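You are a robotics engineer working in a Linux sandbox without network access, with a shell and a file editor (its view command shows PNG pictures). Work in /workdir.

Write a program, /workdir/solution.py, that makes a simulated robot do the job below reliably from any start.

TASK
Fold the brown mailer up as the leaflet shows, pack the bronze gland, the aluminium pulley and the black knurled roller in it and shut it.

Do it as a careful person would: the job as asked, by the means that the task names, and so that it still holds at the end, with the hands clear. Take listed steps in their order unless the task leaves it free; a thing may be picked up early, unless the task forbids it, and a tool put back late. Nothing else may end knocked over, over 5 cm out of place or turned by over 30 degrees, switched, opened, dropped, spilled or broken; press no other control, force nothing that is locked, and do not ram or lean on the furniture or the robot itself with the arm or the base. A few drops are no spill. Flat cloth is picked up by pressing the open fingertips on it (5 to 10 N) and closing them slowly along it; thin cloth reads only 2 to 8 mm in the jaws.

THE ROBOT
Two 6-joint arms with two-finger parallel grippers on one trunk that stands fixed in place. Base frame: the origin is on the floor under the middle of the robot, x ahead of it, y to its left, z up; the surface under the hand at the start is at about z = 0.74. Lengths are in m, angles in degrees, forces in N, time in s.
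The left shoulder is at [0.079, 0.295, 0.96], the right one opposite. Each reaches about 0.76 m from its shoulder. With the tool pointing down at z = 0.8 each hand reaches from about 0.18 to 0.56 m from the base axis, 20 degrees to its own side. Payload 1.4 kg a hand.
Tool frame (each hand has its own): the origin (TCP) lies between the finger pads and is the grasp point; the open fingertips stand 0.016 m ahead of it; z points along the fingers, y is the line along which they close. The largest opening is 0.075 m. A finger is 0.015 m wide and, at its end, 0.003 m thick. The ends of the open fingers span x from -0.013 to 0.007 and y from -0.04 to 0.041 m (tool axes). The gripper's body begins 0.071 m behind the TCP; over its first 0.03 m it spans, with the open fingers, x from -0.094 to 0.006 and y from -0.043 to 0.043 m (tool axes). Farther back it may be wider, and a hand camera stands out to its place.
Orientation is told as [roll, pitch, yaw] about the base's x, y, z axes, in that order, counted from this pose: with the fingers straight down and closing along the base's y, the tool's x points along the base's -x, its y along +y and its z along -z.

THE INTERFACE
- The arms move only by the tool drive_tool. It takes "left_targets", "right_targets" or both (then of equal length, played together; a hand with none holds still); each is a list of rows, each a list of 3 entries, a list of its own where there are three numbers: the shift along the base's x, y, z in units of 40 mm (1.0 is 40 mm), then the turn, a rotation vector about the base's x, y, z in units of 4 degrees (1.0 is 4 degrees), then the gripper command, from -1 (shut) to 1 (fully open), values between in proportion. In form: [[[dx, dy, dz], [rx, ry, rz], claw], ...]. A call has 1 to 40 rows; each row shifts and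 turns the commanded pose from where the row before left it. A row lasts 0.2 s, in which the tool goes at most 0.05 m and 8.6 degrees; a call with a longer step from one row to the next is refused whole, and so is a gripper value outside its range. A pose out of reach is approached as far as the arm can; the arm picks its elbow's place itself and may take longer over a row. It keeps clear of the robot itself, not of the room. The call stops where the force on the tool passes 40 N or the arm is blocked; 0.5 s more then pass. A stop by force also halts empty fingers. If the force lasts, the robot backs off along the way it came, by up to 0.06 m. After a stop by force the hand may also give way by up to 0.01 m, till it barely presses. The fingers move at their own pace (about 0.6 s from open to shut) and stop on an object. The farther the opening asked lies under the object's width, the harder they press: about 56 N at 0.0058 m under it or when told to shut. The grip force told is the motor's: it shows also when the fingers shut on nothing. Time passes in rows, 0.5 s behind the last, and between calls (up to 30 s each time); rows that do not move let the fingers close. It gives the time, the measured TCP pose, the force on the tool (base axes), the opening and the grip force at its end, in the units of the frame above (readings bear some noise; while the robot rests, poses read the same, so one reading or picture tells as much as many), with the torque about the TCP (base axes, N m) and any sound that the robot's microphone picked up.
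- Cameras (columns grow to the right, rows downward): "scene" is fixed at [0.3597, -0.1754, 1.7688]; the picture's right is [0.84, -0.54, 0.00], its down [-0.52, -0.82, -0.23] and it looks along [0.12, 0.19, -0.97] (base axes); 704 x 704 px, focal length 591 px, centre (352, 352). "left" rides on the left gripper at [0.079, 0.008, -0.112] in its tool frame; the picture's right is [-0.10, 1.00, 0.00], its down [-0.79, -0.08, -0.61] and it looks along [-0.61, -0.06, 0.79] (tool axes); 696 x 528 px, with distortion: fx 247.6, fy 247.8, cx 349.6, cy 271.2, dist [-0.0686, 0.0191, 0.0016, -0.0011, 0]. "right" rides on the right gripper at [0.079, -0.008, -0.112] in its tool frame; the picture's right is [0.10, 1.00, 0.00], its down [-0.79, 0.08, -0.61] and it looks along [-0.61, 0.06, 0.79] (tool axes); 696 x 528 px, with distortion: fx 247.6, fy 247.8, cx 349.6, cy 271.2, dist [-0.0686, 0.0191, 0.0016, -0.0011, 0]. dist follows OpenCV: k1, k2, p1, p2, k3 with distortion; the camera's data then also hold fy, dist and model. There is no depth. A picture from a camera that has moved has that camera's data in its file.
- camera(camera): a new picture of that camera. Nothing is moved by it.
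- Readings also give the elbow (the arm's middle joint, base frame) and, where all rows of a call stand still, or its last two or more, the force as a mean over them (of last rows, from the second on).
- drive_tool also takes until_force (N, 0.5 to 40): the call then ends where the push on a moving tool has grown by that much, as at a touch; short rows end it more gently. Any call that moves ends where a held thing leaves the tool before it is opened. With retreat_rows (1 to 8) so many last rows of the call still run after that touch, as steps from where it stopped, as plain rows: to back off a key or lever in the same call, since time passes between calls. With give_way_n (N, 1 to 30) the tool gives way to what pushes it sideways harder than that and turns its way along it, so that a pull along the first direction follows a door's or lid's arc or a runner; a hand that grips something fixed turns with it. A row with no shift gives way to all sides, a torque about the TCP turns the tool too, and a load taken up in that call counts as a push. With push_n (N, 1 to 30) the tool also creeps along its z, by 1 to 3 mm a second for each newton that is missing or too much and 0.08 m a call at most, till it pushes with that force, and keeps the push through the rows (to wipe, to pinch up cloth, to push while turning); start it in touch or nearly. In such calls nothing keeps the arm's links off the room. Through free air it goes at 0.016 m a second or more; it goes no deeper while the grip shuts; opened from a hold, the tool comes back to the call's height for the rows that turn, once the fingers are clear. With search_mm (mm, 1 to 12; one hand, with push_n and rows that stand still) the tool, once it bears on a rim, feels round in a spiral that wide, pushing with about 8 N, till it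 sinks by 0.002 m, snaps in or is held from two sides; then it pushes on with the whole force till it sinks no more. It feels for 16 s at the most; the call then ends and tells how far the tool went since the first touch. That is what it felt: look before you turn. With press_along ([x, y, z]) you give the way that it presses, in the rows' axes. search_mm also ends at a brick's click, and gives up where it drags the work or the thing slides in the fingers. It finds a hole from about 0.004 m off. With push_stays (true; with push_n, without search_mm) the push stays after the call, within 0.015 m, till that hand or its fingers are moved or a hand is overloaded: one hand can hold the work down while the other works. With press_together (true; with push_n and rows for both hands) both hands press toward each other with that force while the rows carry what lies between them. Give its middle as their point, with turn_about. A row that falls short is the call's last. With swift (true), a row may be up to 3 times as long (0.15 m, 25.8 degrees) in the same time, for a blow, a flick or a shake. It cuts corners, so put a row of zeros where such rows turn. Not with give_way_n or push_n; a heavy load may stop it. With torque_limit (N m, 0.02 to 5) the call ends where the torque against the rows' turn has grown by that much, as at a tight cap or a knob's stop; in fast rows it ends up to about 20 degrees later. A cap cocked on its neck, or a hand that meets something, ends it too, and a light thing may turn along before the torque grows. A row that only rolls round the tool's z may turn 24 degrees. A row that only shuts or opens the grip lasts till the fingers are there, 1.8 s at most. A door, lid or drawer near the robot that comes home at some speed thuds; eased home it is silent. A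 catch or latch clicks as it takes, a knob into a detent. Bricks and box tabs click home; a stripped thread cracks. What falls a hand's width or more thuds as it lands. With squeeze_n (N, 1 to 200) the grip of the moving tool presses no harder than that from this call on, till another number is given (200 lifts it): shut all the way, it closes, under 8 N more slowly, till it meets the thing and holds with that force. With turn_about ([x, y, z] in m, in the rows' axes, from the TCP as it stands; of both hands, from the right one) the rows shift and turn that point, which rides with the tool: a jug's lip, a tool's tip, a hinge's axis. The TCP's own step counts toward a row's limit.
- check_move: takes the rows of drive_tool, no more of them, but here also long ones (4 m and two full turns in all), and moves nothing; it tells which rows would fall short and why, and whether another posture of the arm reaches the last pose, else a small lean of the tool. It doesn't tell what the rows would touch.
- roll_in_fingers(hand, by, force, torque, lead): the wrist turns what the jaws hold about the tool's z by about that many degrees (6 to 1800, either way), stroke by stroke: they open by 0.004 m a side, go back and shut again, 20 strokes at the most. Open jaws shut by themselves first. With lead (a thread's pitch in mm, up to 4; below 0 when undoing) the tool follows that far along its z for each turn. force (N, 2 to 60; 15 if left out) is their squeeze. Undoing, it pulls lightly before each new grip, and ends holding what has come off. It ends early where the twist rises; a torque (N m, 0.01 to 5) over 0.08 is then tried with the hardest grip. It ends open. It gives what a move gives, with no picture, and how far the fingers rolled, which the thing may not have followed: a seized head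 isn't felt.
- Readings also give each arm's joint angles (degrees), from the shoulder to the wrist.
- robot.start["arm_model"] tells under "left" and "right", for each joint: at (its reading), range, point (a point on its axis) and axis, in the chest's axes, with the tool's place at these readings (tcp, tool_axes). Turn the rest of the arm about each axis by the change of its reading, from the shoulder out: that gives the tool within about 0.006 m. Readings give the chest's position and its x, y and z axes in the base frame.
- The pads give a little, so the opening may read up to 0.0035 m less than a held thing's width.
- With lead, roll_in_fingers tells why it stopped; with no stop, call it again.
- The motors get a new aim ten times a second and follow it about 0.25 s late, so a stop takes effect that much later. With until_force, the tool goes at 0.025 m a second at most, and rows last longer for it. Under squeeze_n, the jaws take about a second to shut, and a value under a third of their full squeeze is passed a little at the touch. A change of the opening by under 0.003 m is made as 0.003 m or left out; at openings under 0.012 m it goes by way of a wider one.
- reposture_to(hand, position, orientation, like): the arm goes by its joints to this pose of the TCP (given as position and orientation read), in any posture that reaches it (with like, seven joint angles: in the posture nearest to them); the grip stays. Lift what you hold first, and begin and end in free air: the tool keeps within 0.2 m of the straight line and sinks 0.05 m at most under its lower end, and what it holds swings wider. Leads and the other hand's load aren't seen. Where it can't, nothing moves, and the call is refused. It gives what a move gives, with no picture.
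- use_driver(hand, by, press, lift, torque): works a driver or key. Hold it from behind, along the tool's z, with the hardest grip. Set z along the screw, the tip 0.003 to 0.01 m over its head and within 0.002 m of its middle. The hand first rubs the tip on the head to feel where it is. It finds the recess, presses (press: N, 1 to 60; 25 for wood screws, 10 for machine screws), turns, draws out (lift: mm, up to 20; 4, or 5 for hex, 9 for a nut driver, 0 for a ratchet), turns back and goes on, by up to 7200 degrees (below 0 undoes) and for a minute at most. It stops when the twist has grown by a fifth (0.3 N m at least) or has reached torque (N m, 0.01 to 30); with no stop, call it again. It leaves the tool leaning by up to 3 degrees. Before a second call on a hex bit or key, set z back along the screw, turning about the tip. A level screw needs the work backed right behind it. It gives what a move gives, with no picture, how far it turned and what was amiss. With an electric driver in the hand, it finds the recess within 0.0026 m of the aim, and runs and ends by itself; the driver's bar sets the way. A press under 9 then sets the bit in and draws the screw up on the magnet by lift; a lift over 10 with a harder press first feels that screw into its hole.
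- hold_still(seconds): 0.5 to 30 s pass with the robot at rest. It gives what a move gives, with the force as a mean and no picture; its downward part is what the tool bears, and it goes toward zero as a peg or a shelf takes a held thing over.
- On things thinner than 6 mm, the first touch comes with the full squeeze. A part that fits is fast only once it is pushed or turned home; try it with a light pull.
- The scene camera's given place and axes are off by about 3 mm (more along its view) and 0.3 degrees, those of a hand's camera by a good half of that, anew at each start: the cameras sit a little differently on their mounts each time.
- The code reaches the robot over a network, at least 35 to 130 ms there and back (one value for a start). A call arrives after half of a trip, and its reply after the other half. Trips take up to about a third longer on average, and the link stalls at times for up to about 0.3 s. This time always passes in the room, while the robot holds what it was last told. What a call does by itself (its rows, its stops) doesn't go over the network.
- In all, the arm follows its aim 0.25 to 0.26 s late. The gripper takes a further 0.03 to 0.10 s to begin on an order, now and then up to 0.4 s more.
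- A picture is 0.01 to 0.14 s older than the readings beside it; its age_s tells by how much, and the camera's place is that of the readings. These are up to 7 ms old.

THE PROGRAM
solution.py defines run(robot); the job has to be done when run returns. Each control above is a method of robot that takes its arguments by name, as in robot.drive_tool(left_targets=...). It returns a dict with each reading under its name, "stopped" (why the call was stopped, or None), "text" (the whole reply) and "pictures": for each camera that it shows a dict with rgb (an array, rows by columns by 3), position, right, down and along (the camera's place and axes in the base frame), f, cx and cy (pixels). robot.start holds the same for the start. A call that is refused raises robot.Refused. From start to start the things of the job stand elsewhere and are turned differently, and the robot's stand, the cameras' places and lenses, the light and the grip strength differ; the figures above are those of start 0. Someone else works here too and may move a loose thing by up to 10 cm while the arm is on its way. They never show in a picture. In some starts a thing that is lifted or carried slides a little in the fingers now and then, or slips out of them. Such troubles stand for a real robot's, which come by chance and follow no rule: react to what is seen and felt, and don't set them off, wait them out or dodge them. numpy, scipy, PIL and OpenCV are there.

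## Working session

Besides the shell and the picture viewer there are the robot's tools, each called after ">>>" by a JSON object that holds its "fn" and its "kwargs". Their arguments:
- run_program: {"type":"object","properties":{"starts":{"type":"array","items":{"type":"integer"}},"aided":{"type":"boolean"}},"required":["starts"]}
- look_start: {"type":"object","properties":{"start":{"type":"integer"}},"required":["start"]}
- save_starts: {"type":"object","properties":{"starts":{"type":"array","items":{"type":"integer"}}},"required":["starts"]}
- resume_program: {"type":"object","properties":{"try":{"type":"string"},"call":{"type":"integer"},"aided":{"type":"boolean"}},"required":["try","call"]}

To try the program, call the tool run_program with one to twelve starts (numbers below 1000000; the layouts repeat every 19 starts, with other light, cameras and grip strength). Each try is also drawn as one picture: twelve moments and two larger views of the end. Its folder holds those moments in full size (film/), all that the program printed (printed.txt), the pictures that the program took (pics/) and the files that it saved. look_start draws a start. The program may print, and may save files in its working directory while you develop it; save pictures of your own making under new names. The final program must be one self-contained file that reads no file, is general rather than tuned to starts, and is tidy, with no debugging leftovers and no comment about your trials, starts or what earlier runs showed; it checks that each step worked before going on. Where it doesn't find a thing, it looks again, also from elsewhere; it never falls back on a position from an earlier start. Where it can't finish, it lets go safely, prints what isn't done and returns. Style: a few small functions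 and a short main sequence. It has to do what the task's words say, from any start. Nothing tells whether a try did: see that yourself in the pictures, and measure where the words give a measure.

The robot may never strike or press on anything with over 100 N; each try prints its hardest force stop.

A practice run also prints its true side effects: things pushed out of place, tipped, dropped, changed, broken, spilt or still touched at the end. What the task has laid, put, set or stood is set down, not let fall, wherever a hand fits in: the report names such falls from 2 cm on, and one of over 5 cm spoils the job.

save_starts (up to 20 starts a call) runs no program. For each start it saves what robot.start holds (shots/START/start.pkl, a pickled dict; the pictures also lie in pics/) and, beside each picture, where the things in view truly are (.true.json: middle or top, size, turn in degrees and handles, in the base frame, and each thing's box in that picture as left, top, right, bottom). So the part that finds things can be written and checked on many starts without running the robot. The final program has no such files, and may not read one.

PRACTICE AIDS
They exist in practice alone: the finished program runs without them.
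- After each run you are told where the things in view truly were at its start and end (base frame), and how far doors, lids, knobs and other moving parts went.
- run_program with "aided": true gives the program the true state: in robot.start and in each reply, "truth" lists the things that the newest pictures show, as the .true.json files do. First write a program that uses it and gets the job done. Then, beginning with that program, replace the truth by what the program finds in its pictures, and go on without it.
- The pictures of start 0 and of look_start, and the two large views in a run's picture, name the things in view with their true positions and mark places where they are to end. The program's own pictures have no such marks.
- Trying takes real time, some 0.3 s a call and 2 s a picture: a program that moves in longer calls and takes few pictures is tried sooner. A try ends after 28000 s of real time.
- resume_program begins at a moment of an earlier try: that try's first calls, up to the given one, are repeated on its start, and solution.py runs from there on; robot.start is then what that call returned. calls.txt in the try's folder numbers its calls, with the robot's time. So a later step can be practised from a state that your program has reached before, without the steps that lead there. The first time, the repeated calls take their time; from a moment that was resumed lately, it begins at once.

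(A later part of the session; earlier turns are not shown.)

>>> {"fn": "run_program", "kwargs": {"starts": [344,345,346,347,348,349,350,351,352,353,354,355], "aided": true}}

```text
start 344: the program ran to its end; ended at 949 s after 662 calls; force stops 0; side effects: none; picture: runs/124_start344/film.png
truly, at the start (base frame, m): brown mailer middle [0.456, 0.146, 0.741], turned -171.0 degrees; bronze gland middle [0.443, 0.372, 0.748], turned 109.0 degrees; brown mailer inside top [0.456, 0.142, 0.743], turned -171.0 degrees; aluminium pulley middle [0.562, 0.32, 0.748], turned 95.0 degrees; black knurled roller middle [0.416, -0.259, 0.748], turned 106.0 degrees; brown mailer right lid wing middle [0.373, -0.042, 0.741], turned to 0.0 degrees (shut 90.0, open 0.0); brown mailer right back ear middle [0.352, 0.042, 0.741], turned to 0.0 degrees (shut 90.0, open 0.0); brown mailer right front ear middle [0.325, 0.211, 0.741], turned to -0.0 degrees (shut 90.0, open 0.0); brown mailer right inner wall middle [0.255, 0.113, 0.741], turned to -0.0 degrees (shut 90.0, open 0.0); brown mailer right wall top middle [0.29, 0.119, 0.741], turned to -0.0 degrees (shut 90.0, open 0.0); brown mailer right outer wall middle [0.326, 0.125, 0.741], turned to -0.0 degrees (shut 90.0, open 0.0); brown mailer front wall middle [0.442, 0.231, 0.741], turned to 0.0 degrees (shut 90.0, open 0.0); brown mailer lid middle [0.483, -0.025, 0.741], turned to -0.0 degrees (shut 90.0, open 0.0); brown mailer back wall middle [0.469, 0.06, 0.741], turned to -0.0 degrees (shut 90.0, open 0.0); brown mailer tuck flap middle [0.496, -0.105, 0.741], turned to -0.0 degrees (shut 90.0, open 0.0); brown mailer left front ear middle [0.559, 0.249, 0.741], turned to -0.0 degrees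 (shut 90.0, open 0.0)
truly, at the end (base frame, m): brown mailer middle [0.401, 0.006, 0.741], turned -91.0 degrees; brown mailer left wall top middle [0.403, 0.101, 0.808], turned to 87.3 degrees (shut 90.0, open 0.0); brown mailer right wall top middle [0.399, -0.089, 0.808], turned to 88.4 degrees (shut 90.0, open 0.0); brown mailer left outer wall middle [0.403, 0.105, 0.775], turned to 89.6 degrees (shut 90.0, open 0.0); brown mailer left inner wall middle [0.403, 0.097, 0.775], turned to 92.1 degrees (shut 90.0, open 0.0); brown mailer left lid wing middle [0.404, 0.092, 0.781], turned to 91.7 degrees (shut 90.0, open 0.0); brown mailer right outer wall middle [0.399, -0.093, 0.775], turned to 89.6 degrees (shut 90.0, open 0.0); brown mailer right inner wall middle [0.399, -0.085, 0.775], turned to 90.9 degrees (shut 90.0, open 0.0); brown mailer right lid wing middle [0.401, -0.079, 0.781], turned to 94.2 degrees (shut 90.0, open 0.0); brown mailer lid middle [0.401, 0.006, 0.805], turned to 91.4 degrees (shut 90.0, open 0.0); brown mailer front wall middle [0.347, 0.007, 0.774], turned to 89.2 degrees (shut 90.0, open 0.0); brown mailer tuck flap middle [0.35, 0.007, 0.773], turned to 88.2 degrees (shut 90.0, open 0.0); brown mailer back wall middle [0.454, 0.005, 0.775], turned to 91.1 degrees (shut 90.0, open 0.0)
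truly, parts that move: brown mailer right lid wing turns from 90 (shut) to 0 (open) degrees: 0 at the start, 0 to 172 on the way, 94.2 at the end; brown mailer right back ear turns from 90 (shut) to 0 (open) degrees: 0 at the start, -71.5 to 171.2 on the way, 89.5 at the end; brown mailer right front ear turns from 90 (shut) to 0 (open) degrees: -0 at the start, -3.5 to 163.7 on the way, 89.5 at the end; brown mailer right inner wall turns from 90 (shut) to 0 (open) degrees: -0 at the start, -0 to 110.9 on the way, 90.9 at the end; brown mailer right wall top turns from 90 (shut) to 0 (open) degrees: -0 at the start, -0.3 to 98.7 on the way, 88.4 at the end; brown mailer right outer wall turns from 90 (shut) to 0 (open) degrees: -0 at the start, -0 to 90.5 on the way, 89.6 at the end; brown mailer front wall turns from 90 (shut) to 0 (open) degrees: 0 at the start, 0 to 136.5 on the way, 89.2 at the end; brown mailer lid turns from 90 (shut) to 0 (open) degrees: -0 at the start, -4.9 to 91.4 on the way, 91.4 at the end
ALL DONE
t 949

start 345: the program ran to its end; ended at 977 s after 651 calls; force stops 0; side effects: none; picture: runs/124_start345/film.png
truly, at the start (base frame, m): brown mailer middle [0.432, -0.168, 0.741], turned -40.0 degrees; bronze gland middle [0.375, 0.171, 0.748], turned -133.0 degrees; brown mailer inside top [0.435, -0.165, 0.743], turned -40.0 degrees; aluminium pulley middle [0.547, 0.244, 0.748], turned 97.0 degrees; black knurled roller middle [0.476, -0.385, 0.748], turned 9.0 degrees; brown mailer front wall middle [0.377, -0.235, 0.741], turned to 0.0 degrees (shut 90.0, open 0.0); brown mailer left front ear middle [0.286, -0.158, 0.741], turned to -0.0 degrees (shut 90.0, open 0.0); brown mailer left outer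 wall middle [0.331, -0.084, 0.741], turned to -0.0 degrees (shut 90.0, open 0.0); brown mailer right front ear middle [0.469, -0.31, 0.741], turned to -0.0 degrees (shut 90.0, open 0.0); brown mailer left wall top middle [0.303, -0.061, 0.741], turned to 0.0 degrees (shut 90.0, open 0.0); brown mailer left inner wall middle [0.276, -0.038, 0.741], turned to 0.0 degrees (shut 90.0, open 0.0); brown mailer back wall middle [0.488, -0.101, 0.741], turned to -0.0 degrees (shut 90.0, open 0.0); brown mailer right outer wall middle [0.533, -0.252, 0.741], turned to -0.0 degrees (shut 90.0, open 0.0); brown mailer left back ear middle [0.396, -0.026, 0.741], turned to 0.0 degrees (shut 90.0, open 0.0); brown mailer right wall top middle [0.561, -0.276, 0.741], turned to 0.0 degrees (shut 90.0, open 0.0); brown mailer right back ear middle [0.578, -0.179, 0.741], turned to 0.0 degrees (shut 90.0, open 0.0)
truly, at the end (base frame, m): brown mailer middle [0.425, 0.001, 0.741], turned -91.0 degrees; brown mailer left wall top middle [0.427, 0.096, 0.808], turned to 89.4 degrees (shut 90.0, open 0.0); brown mailer right wall top middle [0.424, -0.094, 0.808], turned to 89.7 degrees (shut 90.0, open 0.0); brown mailer left outer wall middle [0.427, 0.1, 0.775], turned to 89.6 degrees (shut 90.0, open 0.0); brown mailer right outer wall middle [0.424, -0.097, 0.775], turned to 89.6 degrees (shut 90.0, open 0.0); brown mailer left inner wall middle [0.427, 0.092, 0.775], turned to 90.0 degrees (shut 90.0, open 0.0); brown mailer left lid wing middle [0.428, 0.088, 0.781], turned to 91.1 degrees (shut 90.0, open 0.0); brown mailer right inner wall middle [0.424, -0.09, 0.775], turned to 89.7 degrees (shut 90.0, open 0.0); brown mailer right lid wing middle [0.425, -0.084, 0.781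], turned to 95.3 degrees (shut 90.0, open 0.0); brown mailer lid middle [0.425, 0.001, 0.805], turned to 91.4 degrees (shut 90.0, open 0.0); brown mailer front wall middle [0.371, 0.002, 0.774], turned to 89.2 degrees (shut 90.0, open 0.0); brown mailer back wall middle [0.479, 0.0, 0.775], turned to 91.1 degrees (shut 90.0, open 0.0)
truly, parts that move: brown mailer front wall turns from 90 (shut) to 0 (open) degrees: 0 at the start, 0 to 140.3 on the way, 89.2 at the end; brown mailer left front ear turns from 90 (shut) to 0 (open) degrees: -0 at the start, -11 to 165.8 on the way, 89.5 at the end; brown mailer left outer wall turns from 90 (shut) to 0 (open) degrees: -0 at the start, -0 to 90.5 on the way, 89.6 at the end; brown mailer right front ear turns from 90 (shut) to 0 (open) degrees: -0 at the start, -11 to 163.4 on the way, 89.5 at the end; brown mailer left wall top turns from 90 (shut) to 0 (open) degrees: 0 at the start, 0 to 98.4 on the way, 89.4 at the end; brown mailer left inner wall turns from 90 (shut) to 0 (open) degrees: 0 at the start, 0 to 110.6 on the way, 90 at the end; brown mailer back wall turns from 90 (shut) to 0 (open) degrees: -0 at the start, -0 to 160.4 on the way, 91.1 at the end; brown mailer right outer wall turns from 90 (shut) to 0 (open) degrees: -0 at the start, -0 to 90.5 on the way, 89.6 at the end
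ALL DONE
t 976

start 346: the program ran to its end; ended at 985 s after 660 calls; force stops 0; side effects: none; picture: runs/124_start346/film.png
truly, at the start (base frame, m): brown mailer middle [0.5, -0.004, 0.741], turned 35.0 degrees; bronze gland middle [0.38, 0.416, 0.748], turned 142.0 degrees; brown mailer inside top [0.497, 0.0, 0.743], turned 35.0 degrees; aluminium pulley middle [0.486, 0.318, 0.748], turned -1.0 degrees; black knurled roller middle [0.382, -0.178, 0.748], turned -124.0 degrees; brown mailer left inner wall middle [0.332, -0.12, 0.741], turned to 0.0 degrees (shut 90.0, open 0.0); brown mailer left wall top middle [0.362, -0.099, 0.741], turned to 0.0 degrees (shut 90.0, open 0.0); brown mailer left back ear middle [0.353, -0.001, 0.741], turned to 0.0 degrees (shut 90.0, open 0.0); brown mailer tuck flap middle [0.355, 0.205, 0.741], turned to -0.0 degrees (shut 90.0, open 0.0); brown mailer left outer wall middle [0.391, -0.079, 0.741], turned to -0.0 degrees (shut 90.0, open 0.0); brown mailer left lid wing middle [0.31, 0.075, 0.741], turned to 0.0 degrees (shut 90.0, open 0.0); brown mailer lid middle [0.401, 0.138, 0.741], turned to -0.0 degrees (shut 90.0, open 0.0); brown mailer right lid wing middle [0.493, 0.201, 0.741], turned to 0.0 degrees (shut 90.0, open 0.0); brown mailer left front ear middle [0.451, -0.142, 0.741], turned to -0.0 degrees (shut 90.0, open 0.0); brown mailer back wall middle [0.45, 0.068, 0.741], turned to -0.0 degrees (shut 90.0, open 0.0); brown mailer right back ear middle [0.549, 0.134, 0.741], turned to 0.0 degrees (shut 90.0, open 0.0)
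truly, at the end (base frame, m): brown mailer middle [0.406, 0.005, 0.741], turned -91.0 degrees; brown mailer left wall top middle [0.407, 0.1, 0.808], turned to 89.4 degrees (shut 90.0, open 0.0); brown mailer right wall top middle [0.405, -0.09, 0.808], turned to 89.3 degrees (shut 90.0, open 0.0); brown mailer left outer wall middle [0.407, 0.104, 0.775], turned to 89.6 degrees (shut 90.0, open 0.0); brown mailer left inner wall middle [0.406, 0.096, 0.775], turned to 90.0 degrees (shut 90.0, open 0.0); brown mailer left lid wing middle [0.408, 0.088, 0.781], turned to 98.9 degrees (shut 90.0, open 0.0); brown mailer right outer wall middle [0.405, -0.094, 0.775], turned to 89.6 degrees (shut 90.0, open 0.0); brown mailer right inner wall middle [0.405, -0.086, 0.775], turned to 90.1 degrees (shut 90.0, open 0.0); brown mailer right lid wing middle [0.406, -0.077, 0.781], turned to 101.6 degrees (shut 90.0, open 0.0); brown mailer lid middle [0.406, 0.005, 0.805], turned to 91.4 degrees (shut 90.0, open 0.0); brown mailer front wall middle [0.351, 0.005, 0.774], turned to 89.2 degrees (shut 90.0, open 0.0); brown mailer back wall middle [0.459, 0.005, 0.775], turned to 91.1 degrees (shut 90.0, open 0.0)
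truly, parts that move: brown mailer left inner wall turns from 90 (shut) to 0 (open) degrees: 0 at the start, 0 to 110.7 on the way, 90 at the end; brown mailer left wall top turns from 90 (shut) to 0 (open) degrees: 0 at the start, -0.1 to 98.5 on the way, 89.4 at the end; brown mailer left back ear turns from 90 (shut) to 0 (open) degrees: 0 at the start, -66.2 to 172 on the way, 89.5 at the end; brown mailer tuck flap turns from 90 (shut) to 0 (open) degrees: -0 at the start, -0 to 133.5 on the way, 88.2 at the end; brown mailer left outer wall turns from 90 (shut) to 0 (open) degrees: -0 at the start, -0 to 90.5 on the way, 89.6 at the end; brown mailer left lid wing turns from 90 (shut) to 0 (open) degrees: 0 at the start, -1.3 to 172 on the way, 98.9 at the end; brown mailer lid turns from 90 (shut) to 0 (open) degrees: -0 at the start, -4.6 to 91.4 on the way, 91.4 at the end; brown mailer right lid wing turns from 90 (shut) to 0 (open) degrees: 0 at the start, 0 to 172 on the way, 101.6 at the end
ALL DONE
t 984

start 347: the program ran to its end; ended at 947 s after 662 calls; force stops 0; side effects: none; picture: runs/124_start347/film.png
truly, at the start (base frame, m): brown mailer middle [0.394, 0.085, 0.741], turned -47.0 degrees; bronze gland middle [0.487, 0.342, 0.748], turned -77.0 degrees; brown mailer inside top [0.397, 0.087, 0.743], turned -47.0 degrees; aluminium pulley middle [0.339, 0.38, 0.748], turned 89.0 degrees; black knurled roller middle [0.581, -0.125, 0.748], turned 164.0 degrees; brown mailer front wall middle [0.331, 0.025, 0.741], turned to 0.0 degrees (shut 90.0, open 0.0); brown mailer left back ear middle [0.375, 0.23, 0.741], turned to 0.0 degrees (shut 90.0, open 0.0); brown mailer right front ear middle [0.413,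 -0.061, 0.741], turned to -0.0 degrees (shut 90.0, open 0.0); brown mailer left lid wing middle [0.443, 0.284, 0.741], turned to 0.0 degrees (shut 90.0, open 0.0); brown mailer left front ear middle [0.25, 0.112, 0.741], turned to -0.0 degrees (shut 90.0, open 0.0); brown mailer left inner wall middle [0.254, 0.233, 0.741], turned to 0.0 degrees (shut 90.0, open 0.0); brown mailer left wall top middle [0.279, 0.207, 0.741], turned to 0.0 degrees (shut 90.0, open 0.0); brown mailer left outer wall middle [0.304, 0.18, 0.741], turned to -0.0 degrees (shut 90.0, open 0.0); brown mailer right outer wall middle [0.484, -0.011, 0.741], turned to -0.0 degrees (shut 90.0, open 0.0); brown mailer back wall middle [0.458, 0.144, 0.741], turned to -0.0 degrees (shut 90.0, open 0.0); brown mailer lid middle [0.52, 0.203, 0.741], turned to -0.0 degrees (shut 90.0, open 0.0)
truly, at the end (base frame, m): brown mailer left wall top middle [0.416, 0.108, 0.808], turned to 90.2 degrees (shut 90.0, open 0.0); brown mailer right wall top middle [0.413, -0.082, 0.808], turned to 86.3 degrees (shut 90.0, open 0.0); brown mailer left outer wall middle [0.416, 0.111, 0.775], turned to 89.6 degrees (shut 90.0, open 0.0); brown mailer left inner wall middle [0.416, 0.104, 0.775], turned to 89.2 degrees (shut 90.0, open 0.0); brown mailer left lid wing middle [0.417, 0.098, 0.781], turned to 93.7 degrees (shut 90.0, open 0.0); brown mailer right outer wall middle [0.413, -0.086, 0.775], turned to 89.6 degrees (shut 90.0, open 0.0); brown mailer right inner wall middle [0.413, -0.078, 0.775], turned to 93.1 degrees (shut 90.0, open 0.0); brown mailer right lid wing middle [0.414, -0.07, 0.781], turned to 99.9 degrees (shut 90.0, open 0.0); brown mailer lid middle [0.414, 0.013, 0.805], turned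 to 91.4 degrees (shut 90.0, open 0.0); brown mailer front wall middle [0.36, 0.014, 0.774], turned to 89.2 degrees (shut 90.0, open 0.0); brown mailer tuck flap middle [0.363, 0.014, 0.773], turned to 88.2 degrees (shut 90.0, open 0.0); brown mailer back wall middle [0.467, 0.012, 0.775], turned to 91.1 degrees (shut 90.0, open 0.0); leaflet middle [0.749, 0.081, 0.873], turned -88.0 degrees
truly, parts that move: brown mailer front wall turns from 90 (shut) to 0 (open) degrees: 0 at the start, 0 to 139 on the way, 89.2 at the end; brown mailer left back ear turns from 90 (shut) to 0 (open) degrees: 0 at the start, -72.2 to 172 on the way, 89.5 at the end; brown mailer right front ear turns from 90 (shut) to 0 (open) degrees: -0 at the start, -8.1 to 164.2 on the way, 89.5 at the end; brown mailer left lid wing turns from 90 (shut) to 0 (open) degrees: 0 at the start, -1.1 to 172 on the way, 93.7 at the end; brown mailer left front ear turns from 90 (shut) to 0 (open) degrees: -0 at the start, -8.1 to 163.8 on the way, 89.5 at the end; brown mailer left inner wall turns from 90 (shut) to 0 (open) degrees: 0 at the start, 0 to 110.6 on the way, 89.2 at the end; brown mailer left wall top turns from 90 (shut) to 0 (open) degrees: 0 at the start, 0 to 98.8 on the way, 90.2 at the end; brown mailer left outer wall turns from 90 (shut) to 0 (open) degrees: -0 at the start, -0 to 90.5 on the way, 89.6 at the end
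ALL DONE
t 947

start 348: the program ran to its end; ended at 940 s after 666 calls; force stops 0; side effects: none; picture: runs/124_start348/film.png
truly, at the start (base frame, m): brown mailer middle [0.525, 0.049, 0.741], turned 106.0 degrees; bronze gland middle [0.621, 0.323, 0.748], turned -28.0 degrees; brown mailer inside top [0.521, 0.048, 0.743], turned 106.0 degrees; aluminium pulley middle [0.325, 0.308, 0.748], turned -28.0 degrees; black knurled roller middle [0.372, -0.167, 0.748], turned 91.0 degrees; brown mailer left lid wing middle [0.39, -0.106, 0.741], turned to 0.0 degrees (shut 90.0, open 0.0); brown mailer tuck flap middle [0.281, -0.022, 0.741], turned to -0.0 degrees (shut 90.0, open 0.0); brown mailer right back ear middle [0.409, 0.139, 0.741], turned to 0.0 degrees (shut 90.0, open 0.0); brown mailer lid middle [0.359, 0.001, 0.741], turned to -0.0 degrees (shut 90.0, open 0.0); brown mailer right lid wing middle [0.328, 0.108, 0.741], turned to 0.0 degrees (shut 90.0, open 0.0); brown mailer right inner wall middle [0.468, 0.245, 0.741], turned to 0.0 degrees (shut 90.0, open 0.0); brown mailer right wall top middle [0.478, 0.21, 0.741], turned to 0.0 degrees (shut 90.0, open 0.0); brown mailer right outer wall middle [0.488, 0.175, 0.741], turned to -0.0 degrees (shut 90.0, open 0.0); brown mailer left back ear middle [0.476, -0.089, 0.741], turned to 0.0 degrees (shut 90.0, open 0.0); brown mailer back wall middle [0.441, 0.025, 0.741], turned to -0.0 degrees (shut 90.0, open 0.0); brown mailer right front ear middle [0.574, 0.187, 0.741], turned to -0.0 degrees (shut 90.0, open 0.0)
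truly, at the end (base frame, m): brown mailer right wall top middle [0.421, -0.088, 0.808], turned to 90.0 degrees (shut 90.0, open 0.0); brown mailer left wall top middle [0.419, 0.102, 0.808], turned to 90.0 degrees (shut 90.0, open 0.0); brown mailer right outer wall middle [0.421, -0.091, 0.775], turned to 89.6 degrees (shut 90.0, open 0.0); brown mailer left outer wall middle [0.419, 0.106, 0.775], turned to 89.6 degrees (shut 90.0, open 0.0); brown mailer right inner wall middle [0.421, -0.084, 0.775], turned to 89.4 degrees (shut 90.0, open 0.0); brown mailer left inner wall middle [0.419, 0.099, 0.775], turned to 89.4 degrees (shut 90.0, open 0.0); brown mailer left lid wing middle [0.42, 0.094, 0.781], turned to 91.6 degrees (shut 90.0, open 0.0); brown mailer right lid wing middle [0.422, -0.078, 0.781], turned to 94.1 degrees (shut 90.0, open 0.0); brown mailer lid middle [0.42, 0.007, 0.805], turned to 91.4 degrees (shut 90.0, open 0.0); brown mailer front wall middle [0.365, 0.007, 0.774], turned to 89.2 degrees (shut 90.0, open 0.0); brown mailer tuck flap middle [0.368, 0.007, 0.773], turned to 88.2 degrees (shut 90.0, open 0.0); brown mailer back wall middle [0.473, 0.008, 0.775], turned to 91.1 degrees (shut 90.0, open 0.0)
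truly, parts that move: brown mailer left lid wing turns from 90 (shut) to 0 (open) degrees: 0 at the start, -1.3 to 172 on the way, 91.6 at the end; brown mailer tuck flap turns from 90 (shut) to 0 (open) degrees: -0 at the start, -0 to 131.4 on the way, 88.2 at the end; brown mailer right back ear turns from 90 (shut) to 0 (open) degrees: 0 at the start, -73.6 to 170.5 on the way, 89.6 at the end; brown mailer lid turns from 90 (shut) to 0 (open) degrees: -0 at the start, -5.4 to 91.4 on the way, 91.4 at the end; brown mailer right lid wing turns from 90 (shut) to 0 (open) degrees: 0 at the start, 0 to 172 on the way, 94.1 at the end; brown mailer right inner wall turns from 90 (shut) to 0 (open) degrees: 0 at the start, 0 to 111 on the way, 89.4 at the end; brown mailer right wall top turns from 90 (shut) to 0 (open) degrees: 0 at the start, -0.3 to 98.8 on the way, 90 at the end; brown mailer right outer wall turns from 90 (shut) to 0 (open) degrees: -0 at the start, -0 to 90.5 on the way, 89.6 at the end
ALL DONE
t 940

start 349: the program ran to its end; ended at 998 s after 698 calls; force stops 0; side effects: none; picture: runs/124_start349/film.png
truly, at the start (base frame, m): brown mailer middle [0.269, -0.01, 0.741], turned -84.0 degrees; bronze gland middle [0.514, 0.248, 0.748], turned -40.0 degrees; brown mailer inside top [0.273, -0.01, 0.743], turned -84.0 degrees; aluminium pulley middle [0.586, 0.149, 0.748], turned -85.0 degrees; black knurled roller middle [0.381, -0.418, 0.748], turned -176.0 degrees; brown mailer right back ear middle [0.366, -0.12, 0.741], turned to 0.0 degrees (shut 90.0, open 0.0); brown mailer right wall top middle [0.285, -0.177, 0.741], turned to 0.0 degrees (shut 90.0, open 0.0); brown mailer right inner wall middle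 [0.289, -0.213, 0.741], turned to 0.0 degrees (shut 90.0, open 0.0); brown mailer right outer wall middle [0.282, -0.141, 0.741], turned to -0.0 degrees (shut 90.0, open 0.0); brown mailer right lid wing middle [0.451, -0.104, 0.741], turned to 0.0 degrees (shut 90.0, open 0.0); brown mailer right front ear middle [0.195, -0.137, 0.741], turned to -0.0 degrees (shut 90.0, open 0.0); brown mailer back wall middle [0.356, -0.001, 0.741], turned to -0.0 degrees (shut 90.0, open 0.0); brown mailer lid middle [0.441, 0.007, 0.741], turned to -0.0 degrees (shut 90.0, open 0.0); brown mailer front wall middle [0.183, -0.018, 0.741], turned to -0.0 degrees (shut 90.0, open 0.0); brown mailer tuck flap middle [0.522, 0.015, 0.741], turned to -0.0 degrees (shut 90.0, open 0.0); brown mailer left inner wall middle [0.249, 0.193, 0.741], turned to 0.0 degrees (shut 90.0, open 0.0)
truly, at the end (base frame, m): brown mailer left wall top middle [0.43, 0.105, 0.808], turned to 89.8 degrees (shut 90.0, open 0.0); brown mailer right wall top middle [0.428, -0.085, 0.808], turned to 89.5 degrees (shut 90.0, open 0.0); brown mailer left outer wall middle [0.43, 0.108, 0.775], turned to 89.6 degrees (shut 90.0, open 0.0); brown mailer left inner wall middle [0.43, 0.101, 0.775], turned to 89.6 degrees (shut 90.0, open 0.0); brown mailer left lid wing middle [0.431, 0.096, 0.781], turned to 91.5 degrees (shut 90.0, open 0.0); brown mailer right outer wall middle [0.428, -0.089, 0.775], turned to 89.6 degrees (shut 90.0, open 0.0); brown mailer right inner wall middle [0.428, -0.082, 0.775], turned to 89.8 degrees (shut 90.0, open 0.0); brown mailer right lid wing middle [0.43, -0.074, 0.781], turned to 97.2 degrees (shut 90.0, open 0.0); brown mailer lid middle [0.429, 0.01, 0.805], turned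 to 91.4 degrees (shut 90.0, open 0.0); brown mailer front wall middle [0.375, 0.01, 0.774], turned to 89.2 degrees (shut 90.0, open 0.0); brown mailer tuck flap middle [0.378, 0.01, 0.773], turned to 88.2 degrees (shut 90.0, open 0.0); brown mailer back wall middle [0.483, 0.009, 0.775], turned to 91.1 degrees (shut 90.0, open 0.0); leaflet middle [0.766, -0.133, 0.873], turned -99.0 degrees
truly, parts that move: brown mailer right back ear turns from 90 (shut) to 0 (open) degrees: 0 at the start, -69.1 to 171.2 on the way, 89.5 at the end; brown mailer right wall top turns from 90 (shut) to 0 (open) degrees: 0 at the start, -0.3 to 98.7 on the way, 89.5 at the end; brown mailer right inner wall turns from 90 (shut) to 0 (open) degrees: 0 at the start, 0 to 111.1 on the way, 89.8 at the end; brown mailer right outer wall turns from 90 (shut) to 0 (open) degrees: -0 at the start, -0 to 90.6 on the way, 89.6 at the end; brown mailer right lid wing turns from 90 (shut) to 0 (open) degrees: 0 at the start, 0 to 172 on the way, 97.2 at the end; brown mailer right front ear turns from 90 (shut) to 0 (open) degrees: -0 at the start, -12.7 to 164.4 on the way, 89.5 at the end; brown mailer back wall turns from 90 (shut) to 0 (open) degrees: -0 at the start, -0 to 159.6 on the way, 91.1 at the end; brown mailer lid turns from 90 (shut) to 0 (open) degrees: -0 at the start, -5.2 to 91.4 on the way, 91.4 at the end
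ALL DONE
t 998

start 350: the program ran to its end; ended at 904 s after 646 calls; force stops 0; side effects: none; picture: runs/124_start350/film.png
truly, at the start (base frame, m): brown mailer middle [0.358, -0.08, 0.741], turned -30.0 degrees; bronze gland middle [0.319, 0.351, 0.748], turned -176.0 degrees; brown mailer inside top [0.36, -0.076, 0.743], turned -30.0 degrees; aluminium pulley middle [0.505, 0.363, 0.748], turned -73.0 degrees; black knurled roller middle [0.428, -0.306, 0.748], turned 133.0 degrees; brown mailer left lid wing middle [0.348, 0.125, 0.741], turned to 0.0 degrees (shut 90.0, open 0.0); brown mailer front wall middle [0.315, -0.155, 0.741], turned to 0.0 degrees (shut 90.0, open 0.0); brown mailer tuck flap middle [0.485, 0.141, 0.741], turned to -0.0 degrees (shut 90.0, open 0.0); brown mailer left back ear middle [0.298, 0.054, 0.741], turned to 0.0 degrees (shut 90.0, open 0.0); brown mailer lid middle [0.444, 0.07, 0.741], turned to -0.0 degrees (shut 90.0, open 0.0); brown mailer left front ear middle [0.212, -0.094, 0.741], turned to -0.0 degrees (shut 90.0, open 0.0); brown mailer left outer wall middle [0.244, -0.014, 0.741], turned to -0.0 degrees (shut 90.0, open 0.0); brown mailer back wall middle [0.402, -0.004, 0.741], turned to -0.0 degrees (shut 90.0, open 0.0); brown mailer right front ear middle [0.418, -0.213, 0.741], turned to -0.0 degrees (shut 90.0, open 0.0); brown mailer left wall top middle [0.213, 0.004, 0.741], turned to -0.0 degrees (shut 90.0, open 0.0); brown mailer right outer wall middle [0.472, -0.145, 0.741], turned to -0.0 degrees (shut 90.0, open 0.0)
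truly, at the end (base frame, m): brown mailer right wall top middle [0.401, -0.101, 0.808], turned to 89.8 degrees (shut 90.0, open 0.0); brown mailer left wall top middle [0.393, 0.089, 0.808], turned to 85.5 degrees (shut 90.0, open 0.0); brown mailer right outer wall middle [0.401, -0.105, 0.775], turned to 89.6 degrees (shut 90.0, open 0.0); brown mailer right inner wall middle [0.4, -0.098, 0.775], turned to 89.6 degrees (shut 90.0, open 0.0); brown mailer right lid wing middle [0.402, -0.092, 0.781], turned to 91.9 degrees (shut 90.0, open 0.0); brown mailer left outer wall middle [0.392, 0.092, 0.775], turned to 89.6 degrees (shut 90.0, open 0.0); brown mailer left inner wall middle [0.393, 0.085, 0.776], turned to 93.8 degrees (shut 90.0, open 0.0); brown mailer left lid wing middle [0.394, 0.08, 0.781], turned to 92.7 degrees (shut 90.0, open 0.0); brown mailer lid middle [0.397, -0.006, 0.805], turned to 91.4 degrees (shut 90.0, open 0.0); brown mailer front wall middle [0.342, -0.009, 0.774], turned to 89.2 degrees (shut 90.0, open 0.0); brown mailer tuck flap middle [0.345, -0.008, 0.773], turned to 88.2 degrees (shut 90.0, open 0.0); brown mailer back wall middle [0.45, -0.004, 0.775], turned to 91.2 degrees (shut 90.0, open 0.0)
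truly, parts that move: brown mailer left lid wing turns from 90 (shut) to 0 (open) degrees: 0 at the start, -1.3 to 172 on the way, 92.7 at the end; brown mailer front wall turns from 90 (shut) to 0 (open) degrees: 0 at the start, 0 to 139 on the way, 89.2 at the end; brown mailer tuck flap turns from 90 (shut) to 0 (open) degrees: -0 at the start, -0 to 128.2 on the way, 88.2 at the end; brown mailer left back ear turns from 90 (shut) to 0 (open) degrees: 0 at the start, -69.4 to 172 on the way, 89.5 at the end; brown mailer lid turns from 90 (shut) to 0 (open) degrees: -0 at the start, -4.9 to 91.4 on the way, 91.4 at the end; brown mailer left front ear turns from 90 (shut) to 0 (open) degrees: -0 at the start, -8.3 to 163.3 on the way, 89.5 at the end; brown mailer left outer wall turns from 90 (shut) to 0 (open) degrees: -0 at the start, -0 to 90.5 on the way, 89.6 at the end; brown mailer back wall turns from 90 (shut) to 0 (open) degrees: -0 at the start, -0 to 159.7 on the way, 91.2 at the end
ALL DONE
t 904

start 351: the program ran to its end; ended at 952 s after 664 calls; force stops 0; side effects: none; picture: runs/124_start351/film.png
truly, at the start (base frame, m): brown mailer middle [0.425, -0.101, 0.741], turned -96.0 degrees; bronze gland middle [0.473, 0.302, 0.748], turned -169.0 degrees; brown mailer inside top [0.429, -0.102, 0.743], turned -96.0 degrees; aluminium pulley middle [0.536, 0.18, 0.748], turned 22.0 degrees; black knurled roller middle [0.561, -0.396, 0.748], turned 10.0 degrees; brown mailer left front ear middle [0.351, 0.025, 0.741], turned to -0.0 degrees (shut 90.0, open 0.0); brown mailer left inner wall middle [0.444, 0.101, 0.741], turned to 0.0 degrees (shut 90.0, open 0.0); brown mailer left wall top middle [0.441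, 0.066, 0.741], turned to 0.0 degrees (shut 90.0, open 0.0); brown mailer left outer wall middle [0.437, 0.03, 0.741], turned to -0.0 degrees (shut 90.0, open 0.0); brown mailer front wall middle [0.338, -0.093, 0.741], turned to 0.0 degrees (shut 90.0, open 0.0); brown mailer right front ear middle [0.328, -0.211, 0.741], turned to -0.0 degrees (shut 90.0, open 0.0); brown mailer right outer wall middle [0.412, -0.232, 0.741], turned to -0.0 degrees (shut 90.0, open 0.0); brown mailer right wall top middle [0.409, -0.268, 0.741], turned to 0.0 degrees (shut 90.0, open 0.0); brown mailer left back ear middle [0.521, 0.009, 0.741], turned to 0.0 degrees (shut 90.0, open 0.0); brown mailer right inner wall middle [0.405, -0.304, 0.741], turned to 0.0 degrees (shut 90.0, open 0.0); brown mailer back wall middle [0.511, -0.11, 0.741], turned to -0.0 degrees (shut 90.0, open 0.0)
truly, at the end (base frame, m): brown mailer middle [0.416, -0.004, 0.741], turned -91.0 degrees; brown mailer right wall top middle [0.413, -0.099, 0.808], turned to 83.3 degrees (shut 90.0, open 0.0); brown mailer left wall top middle [0.418, 0.091, 0.808], turned to 88.4 degrees (shut 90.0, open 0.0); brown mailer right outer wall middle [0.413, -0.103, 0.775], turned to 89.6 degrees (shut 90.0, open 0.0); brown mailer left outer wall middle [0.418, 0.094, 0.775], turned to 89.6 degrees (shut 90.0, open 0.0); brown mailer right inner wall middle [0.414, -0.096, 0.776], turned to 96.5 degrees (shut 90.0, open 0.0); brown mailer right lid wing middle [0.415, -0.09, 0.781], turned to 92.3 degrees (shut 90.0, open 0.0); brown mailer left inner wall middle [0.418, 0.087, 0.775], turned to 90.9 degrees (shut 90.0, open 0.0); brown mailer left lid wing middle [0.419, 0.081, 0.781], turned to 93.3 degrees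 (shut 90.0, open 0.0); brown mailer lid middle [0.416, -0.004, 0.805], turned to 91.4 degrees (shut 90.0, open 0.0); brown mailer front wall middle [0.361, -0.003, 0.774], turned to 89.2 degrees (shut 90.0, open 0.0); brown mailer tuck flap middle [0.364, -0.003, 0.773], turned to 88.2 degrees (shut 90.0, open 0.0); brown mailer back wall middle [0.469, -0.005, 0.775], turned to 91.2 degrees (shut 90.0, open 0.0)
truly, parts that move: brown mailer left front ear turns from 90 (shut) to 0 (open) degrees: -0 at the start, -9.1 to 163.6 on the way, 89.5 at the end; brown mailer left inner wall turns from 90 (shut) to 0 (open) degrees: 0 at the start, 0 to 111.7 on the way, 90.9 at the end; brown mailer left wall top turns from 90 (shut) to 0 (open) degrees: 0 at the start, 0 to 98.4 on the way, 88.4 at the end; brown mailer left outer wall turns from 90 (shut) to 0 (open) degrees: -0 at the start, -0 to 90.5 on the way, 89.6 at the end; brown mailer front wall turns from 90 (shut) to 0 (open) degrees: 0 at the start, 0 to 139.4 on the way, 89.2 at the end; brown mailer right front ear turns from 90 (shut) to 0 (open) degrees: -0 at the start, -9.1 to 161.4 on the way, 89.5 at the end; brown mailer right outer wall turns from 90 (shut) to 0 (open) degrees: -0 at the start, -0 to 90.5 on the way, 89.6 at the end; brown mailer right wall top turns from 90 (shut) to 0 (open) degrees: 0 at the start, -0.3 to 98.9 on the way, 83.3 at the end
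ALL DONE
t 952

start 352: the program ran to its end; ended at 968 s after 682 calls; force stops 1, the hardest at 40 N; side effects: none; picture: runs/124_start352/film.png
truly, at the start (base frame, m): brown mailer middle [0.371, 0.037, 0.741], turned -101.0 degrees; bronze gland middle [0.336, 0.265, 0.748], turned -47.0 degrees; brown mailer inside top [0.375, 0.036, 0.743], turned -101.0 degrees; aluminium pulley middle [0.535, 0.243, 0.748], turned -148.0 degrees; black knurled roller middle [0.556, -0.235, 0.748], turned 101.0 degrees; brown mailer right outer wall middle [0.346, -0.092, 0.741], turned to -0.0 degrees (shut 90.0, open 0.0); brown mailer right wall top middle [0.339, -0.128, 0.741], turned to 0.0 degrees (shut 90.0, open 0.0); brown mailer right front ear middle [0.265, -0.064, 0.741], turned to -0.0 degrees (shut 90.0, open 0.0); brown mailer right inner wall middle [0.333, -0.163, 0.741], turned to 0.0 degrees (shut 90.0, open 0.0); brown mailer right back ear middle [0.433, -0.096, 0.741], turned to 0.0 degrees (shut 90.0, open 0.0); brown mailer front wall middle [0.286, 0.053, 0.741], turned to 0.0 degrees (shut 90.0, open 0.0); brown mailer back wall middle [0.457, 0.02, 0.741], turned to -0.0 degrees (shut 90.0, open 0.0); brown mailer left front ear middle [0.31, 0.17, 0.741], turned to -0.0 degrees (shut 90.0, open 0.0); brown mailer right lid wing middle [0.519, -0.106, 0.741], turned to 0.0 degrees (shut 90.0, open 0.0); brown mailer left outer wall middle [0.397, 0.166, 0.741], turned to -0.0 degrees (shut 90.0, open 0.0); brown mailer left wall top middle [0.404, 0.201, 0.741], turned to 0.0 degrees (shut 90.0, open 0.0)
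truly, at the end (base frame, m): brown mailer middle [0.406, -0.006, 0.741], turned -89.0 degrees; brown mailer right wall top middle [0.408, -0.101, 0.808], turned to 85.9 degrees (shut 90.0, open 0.0); brown mailer left wall top middle [0.405, 0.089, 0.808], turned to 89.7 degrees (shut 90.0, open 0.0); brown mailer right outer wall middle [0.408, -0.104, 0.775], turned to 89.6 degrees (shut 90.0, open 0.0); brown mailer left outer wall middle [0.405, 0.093, 0.775], turned to 89.6 degrees (shut 90.0, open 0.0); brown mailer right inner wall middle [0.408, -0.097, 0.776], turned to 93.5 degrees (shut 90.0, open 0.0); brown mailer left inner wall middle [0.405, 0.085, 0.775], turned to 89.7 degrees (shut 90.0, open 0.0); brown mailer left lid wing middle [0.406, 0.08, 0.781], turned to 92.2 degrees (shut 90.0, open 0.0); brown mailer right lid wing middle [0.409, -0.091, 0.781], turned to 93.7 degrees (shut 90.0, open 0.0); brown mailer lid middle [0.407, -0.006, 0.805], turned to 91.4 degrees (shut 90.0, open 0.0); brown mailer front wall middle [0.352, -0.007, 0.774], turned to 89.2 degrees (shut 90.0, open 0.0); brown mailer tuck flap middle [0.355, -0.007, 0.773], turned to 88.2 degrees (shut 90.0, open 0.0); brown mailer back wall middle [0.46, -0.005, 0.775], turned to 91.2 degrees (shut 90.0, open 0.0)
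truly, parts that move: brown mailer right outer wall turns from 90 (shut) to 0 (open) degrees: -0 at the start, -0 to 90.5 on the way, 89.6 at the end; brown mailer right wall top turns from 90 (shut) to 0 (open) degrees: 0 at the start, -0.3 to 98.6 on the way, 85.9 at the end; brown mailer right front ear turns from 90 (shut) to 0 (open) degrees: -0 at the start, -16.1 to 165 on the way, 89.5 at the end; brown mailer right inner wall turns from 90 (shut) to 0 (open) degrees: 0 at the start, 0 to 110.9 on the way, 93.5 at the end; brown mailer right back ear turns from 90 (shut) to 0 (open) degrees: 0 at the start, -76.1 to 171.1 on the way, 89.5 at the end; brown mailer front wall turns from 90 (shut) to 0 (open) degrees: 0 at the start, 0 to 142.3 on the way, 89.2 at the end; brown mailer back wall turns from 90 (shut) to 0 (open) degrees: -0 at the start, -0 to 161.7 on the way, 91.2 at the end; brown mailer left front ear turns from 90 (shut) to 0 (open) degrees: -0 at the start, -16.1 to 163 on the way, 89.5 at the end
t332 10 fold the back wall: stopped in row 17 (right hand): the force on the tool passed its limit at 40 N (the readin
ALL DONE
t 967

start 353: the program ran to its end; ended at 977 s after 670 calls; force stops 0; side effects: none; picture: runs/124_start353/film.png
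truly, at the start (base frame, m): brown mailer middle [0.399, 0.038, 0.741], turned -85.0 degrees; bronze gland middle [0.603, 0.24, 0.748], turned -127.0 degrees; brown mailer inside top [0.403, 0.038, 0.743], turned -85.0 degrees; aluminium pulley middle [0.517, 0.208, 0.748], turned -17.0 degrees; black knurled roller middle [0.636, -0.25, 0.748], turned -118.0 degrees; brown mailer right front ear middle [0.323, -0.087, 0.741], turned to -0.0 degrees (shut 90.0, open 0.0); brown mailer right outer wall middle [0.409, -0.093, 0.741], turned to -0.0 degrees (shut 90.0, open 0.0); brown mailer right wall top middle [0.412, -0.129, 0.741], turned to 0.0 degrees (shut 90.0, open 0.0); brown mailer right inner wall middle [0.415, -0.165, 0.741], turned to 0.0 degrees (shut 90.0, open 0.0); brown mailer front wall middle [0.312, 0.031, 0.741], turned to 0.0 degrees (shut 90.0, open 0.0); brown mailer right back ear middle [0.494, -0.073, 0.741], turned to 0.0 degrees (shut 90.0, open 0.0); brown mailer back wall middle [0.486, 0.045, 0.741], turned to -0.0 degrees (shut 90.0, open 0.0); brown mailer left front ear middle [0.304, 0.15, 0.741], turned to -0.0 degrees (shut 90.0, open 0.0); brown mailer right lid wing middle [0.579, -0.059, 0.741], turned to 0.0 degrees (shut 90.0, open 0.0); brown mailer left outer wall middle [0.388, 0.169, 0.741], turned to -0.0 degrees (shut 90.0, open 0.0); brown mailer lid middle [0.571, 0.052, 0.741], turned to -0.0 degrees (shut 90.0, open 0.0)
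truly, at the end (base frame, m): brown mailer left wall top middle [0.407, 0.096, 0.808], turned to 85.5 degrees (shut 90.0, open 0.0); brown mailer right wall top middle [0.415, -0.094, 0.808], turned to 83.6 degrees (shut 90.0, open 0.0); brown mailer left outer wall middle [0.407, 0.1, 0.775], turned to 89.6 degrees (shut 90.0, open 0.0); brown mailer right outer wall middle [0.415, -0.097, 0.775], turned to 89.6 degrees (shut 90.0, open 0.0); brown mailer left inner wall middle [0.407, 0.092, 0.776], turned to 93.9 degrees (shut 90.0, open 0.0); brown mailer right inner wall middle [0.415, -0.09, 0.776], turned to 95.7 degrees (shut 90.0, open 0.0); brown mailer right lid wing middle [0.416, -0.084, 0.781], turned to 93.9 degrees (shut 90.0, open 0.0); brown mailer left lid wing middle [0.409, 0.085, 0.781], turned to 97.5 degrees (shut 90.0, open 0.0); brown mailer lid middle [0.411, 0.001, 0.805], turned to 91.4 degrees (shut 90.0, open 0.0); brown mailer front wall middle [0.357, -0.001, 0.774], turned to 89.2 degrees (shut 90.0, open 0.0); brown mailer tuck flap middle [0.36, -0.001, 0.773], turned to 88.2 degrees (shut 90.0, open 0.0); brown mailer back wall middle [0.464, 0.003, 0.775], turned to 91.2 degrees (shut 90.0, open 0.0)
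truly, parts that move: brown mailer right front ear turns from 90 (shut) to 0 (open) degrees: -0 at the start, -10.6 to 162.9 on the way, 89.5 at the end; brown mailer right outer wall turns from 90 (shut) to 0 (open) degrees: -0 at the start, -0 to 90.5 on the way, 89.6 at the end; brown mailer right wall top turns from 90 (shut) to 0 (open) degrees: 0 at the start, -0.3 to 98.8 on the way, 83.6 at the end; brown mailer right inner wall turns from 90 (shut) to 0 (open) degrees: 0 at the start, 0 to 112 on the way, 95.7 at the end; brown mailer front wall turns from 90 (shut) to 0 (open) degrees: 0 at the start, 0 to 140.1 on the way, 89.2 at the end; brown mailer right back ear turns from 90 (shut) to 0 (open) degrees: 0 at the start, -58.4 to 169.1 on the way, 89.5 at the end; brown mailer back wall turns from 90 (shut) to 0 (open) degrees: -0 at the start, -0 to 156.5 on the way, 91.2 at the end; brown mailer left front ear turns from 90 (shut) to 0 (open) degrees: -0 at the start, -10.6 to 165.6 on the way, 89.5 at the end
ALL DONE
t 977

start 354: the program ran to its end; ended at 1042 s after 713 calls; force stops 0; side effects: none; picture: runs/124_start354/film.png
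truly, at the start (base frame, m): brown mailer middle [0.475, 0.012, 0.741], turned 62.0 degrees; bronze gland middle [0.477, 0.348, 0.748], turned 8.0 degrees; brown mailer inside top [0.471, 0.014, 0.743], turned 62.0 degrees; aluminium pulley middle [0.478, 0.262, 0.748], turned 91.0 degrees; black knurled roller middle [0.645, -0.257, 0.748], turned -88.0 degrees; brown mailer left back ear middle [0.344, -0.053, 0.741], turned to 0.0 degrees (shut 90.0, open 0.0); brown mailer left wall top middle [0.397, -0.136, 0.741], turned to 0.0 degrees (shut 90.0, open 0.0); brown mailer left inner wall middle [0.381, -0.168, 0.741], turned to 0.0 degrees (shut 90.0, open 0.0); brown mailer left outer wall middle [0.414, -0.104, 0.741], turned to -0.0 degrees (shut 90.0, open 0.0); brown mailer left lid wing middle [0.27, -0.007, 0.741], turned to 0.0 degrees (shut 90.0, open 0.0); brown mailer left front ear middle [0.496, -0.133, 0.741], turned to -0.0 degrees (shut 90.0, open 0.0); brown mailer back wall middle [0.398, 0.053, 0.741], turned to -0.0 degrees (shut 90.0, open 0.0); brown mailer lid middle [0.322, 0.092, 0.741], turned to -0.0 degrees (shut 90.0, open 0.0); brown mailer tuck flap middle [0.249, 0.13, 0.741], turned to -0.0 degrees (shut 90.0, open 0.0); brown mailer front wall middle [0.552, -0.028, 0.741], turned to 0.0 degrees (shut 90.0, open 0.0); brown mailer right back ear middle [0.454, 0.157, 0.741], turned to 0.0 degrees (shut 90.0, open 0.0)
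truly, at the end (base frame, m): brown mailer left wall top middle [0.411, 0.095, 0.808], turned to 89.6 degrees (shut 90.0, open 0.0); brown mailer right wall top middle [0.416, -0.095, 0.808], turned to 89.9 degrees (shut 90.0, open 0.0); brown mailer left outer wall middle [0.411, 0.099, 0.775], turned to 89.6 degrees (shut 90.0, open 0.0); brown mailer left inner wall middle [0.411, 0.092, 0.775], turned to 89.8 degrees (shut 90.0, open 0.0); brown mailer left lid wing middle [0.413, 0.086, 0.781], turned to 91.9 degrees (shut 90.0, open 0.0); brown mailer right outer wall middle [0.416, -0.098, 0.775], turned to 89.6 degrees (shut 90.0, open 0.0); brown mailer right inner wall middle [0.416, -0.091, 0.775], turned to 89.5 degrees (shut 90.0, open 0.0); brown mailer right lid wing middle [0.417, -0.086, 0.781], turned to 92.7 degrees (shut 90.0, open 0.0); brown mailer lid middle [0.414, 0.0, 0.805], turned to 91.4 degrees (shut 90.0, open 0.0); brown mailer front wall middle [0.359, -0.001, 0.774], turned to 89.2 degrees (shut 90.0, open 0.0); brown mailer tuck flap middle [0.362, -0.001, 0.773], turned to 88.2 degrees (shut 90.0, open 0.0); brown mailer back wall middle [0.467, 0.002, 0.775], turned to 91.2 degrees (shut 90.0, open 0.0)
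truly, parts that move: brown mailer left back ear turns from 90 (shut) to 0 (open) degrees: 0 at the start, -73.5 to 172 on the way, 89.5 at the end; brown mailer left wall top turns from 90 (shut) to 0 (open) degrees: 0 at the start, 0 to 98.6 on the way, 89.6 at the end; brown mailer left inner wall turns from 90 (shut) to 0 (open) degrees: 0 at the start, 0 to 111.2 on the way, 89.8 at the end; brown mailer left outer wall turns from 90 (shut) to 0 (open) degrees: -0 at the start, -0 to 90.5 on the way, 89.6 at the end; brown mailer left lid wing turns from 90 (shut) to 0 (open) degrees: 0 at the start, 0 to 172 on the way, 91.9 at the end; brown mailer left front ear turns from 90 (shut) to 0 (open) degrees: -0 at the start, -18.2 to 163.1 on the way, 89.5 at the end; brown mailer back wall turns from 90 (shut) to 0 (open) degrees: -0 at the start, -0 to 160.9 on the way, 91.2 at the end; brown mailer lid turns from 90 (shut) to 0 (open) degrees: -0 at the start, -5.8 to 91.4 on the way, 91.4 at the end
t390 9 turn the mailer back: the mailer does not follow the hand
ALL DONE
t 1041

start 355: the program ran to its end; ended at 943 s after 638 calls; force stops 0; side effects: none; picture: runs/124_start355/film.png
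truly, at the start (base frame, m): brown mailer middle [0.302, 0.059, 0.741], turned -103.0 degrees; bronze gland middle [0.531, 0.331, 0.748], turned 159.0 degrees; brown mailer inside top [0.306, 0.058, 0.743], turned -103.0 degrees; aluminium pulley middle [0.428, 0.359, 0.748], turned 155.0 degrees; black knurled roller middle [0.456, -0.191, 0.748], turned -172.0 degrees; brown mailer right outer wall middle [0.273, -0.07, 0.741], turned to -0.0 degrees (shut 90.0, open 0.0); brown mailer right front ear middle [0.192, -0.038, 0.741], turned to -0.0 degrees (shut 90.0, open 0.0); brown mailer front wall middle [0.217, 0.078, 0.741], turned to 0.0 degrees (shut 90.0, open 0.0); brown mailer right wall top middle [0.265, -0.105, 0.741], turned to 0.0 degrees (shut 90.0, open 0.0); brown mailer right back ear middle [0.359, -0.076, 0.741], turned to 0.0 degrees (shut 90.0, open 0.0); brown mailer back wall middle [0.387, 0.04, 0.741], turned to -0.0 degrees (shut 90.0, open 0.0); brown mailer right inner wall middle [0.257, -0.14, 0.741], turned to 0.0 degrees (shut 90.0, open 0.0); brown mailer left inner wall middle [0.347, 0.257, 0.741], turned to 0.0 degrees (shut 90.0, open 0.0); brown mailer left wall top middle [0.339, 0.223, 0.741], turned to 0.0 degrees (shut 90.0, open 0.0); brown mailer left outer wall middle [0.331, 0.187, 0.741], turned to -0.0 degrees (shut 90.0, open 0.0); brown mailer left front ear middle [0.245, 0.193, 0.741], turned to -0.0 degrees (shut 90.0, open 0.0)
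truly, at the end (base frame, m): brown mailer left wall top middle [0.41, 0.093, 0.808], turned to 88.8 degrees (shut 90.0, open 0.0); brown mailer right wall top middle [0.41, -0.097, 0.808], turned to 89.8 degrees (shut 90.0, open 0.0); brown mailer left outer wall middle [0.41, 0.097, 0.775], turned to 89.6 degrees (shut 90.0, open 0.0); brown mailer right outer wall middle [0.41, -0.1, 0.775], turned to 89.6 degrees (shut 90.0, open 0.0); brown mailer left inner wall middle [0.41, 0.09, 0.775], turned to 90.6 degrees (shut 90.0, open 0.0); brown mailer left lid wing middle [0.411, 0.084, 0.781], turned to 92.6 degrees (shut 90.0, open 0.0); brown mailer right inner wall middle [0.41, -0.093, 0.775], turned to 89.6 degrees (shut 90.0, open 0.0); brown mailer right lid wing middle [0.411, -0.088, 0.781], turned to 91.6 degrees (shut 90.0, open 0.0); brown mailer lid middle [0.41, -0.002, 0.805], turned to 91.4 degrees (shut 90.0, open 0.0); brown mailer front wall middle [0.355, -0.002, 0.774], turned to 89.2 degrees (shut 90.0, open 0.0); brown mailer tuck flap middle [0.358, -0.002, 0.773], turned to 88.2 degrees (shut 90.0, open 0.0); brown mailer back wall middle [0.463, -0.002, 0.775], turned to 91.1 degrees (shut 90.0, open 0.0); leaflet middle [0.778, 0.083, 0.873], turned -103.0 degrees
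truly, parts that move: brown mailer right outer wall turns from 90 (shut) to 0 (open) degrees: -0 at the start, -0 to 90.5 on the way, 89.6 at the end; brown mailer right front ear turns from 90 (shut) to 0 (open) degrees: -0 at the start, -8 to 162.1 on the way, 89.5 at the end; brown mailer front wall turns from 90 (shut) to 0 (open) degrees: 0 at the start, 0 to 138.8 on the way, 89.2 at the end; brown mailer right wall top turns from 90 (shut) to 0 (open) degrees: 0 at the start, -0.3 to 98.8 on the way, 89.8 at the end; brown mailer right back ear turns from 90 (shut) to 0 (open) degrees: 0 at the start, -75.1 to 169.5 on the way, 89.5 at the end; brown mailer back wall turns from 90 (shut) to 0 (open) degrees: -0 at the start, -0 to 161.4 on the way, 91.1 at the end; brown mailer right inner wall turns from 90 (shut) to 0 (open) degrees: 0 at the start, 0 to 110.9 on the way, 89.6 at the end; brown mailer left inner wall turns from 90 (shut) to 0 (open) degrees: 0 at the start, 0 to 110.5 on the way, 90.6 at the end
ALL DONE
t 942
```

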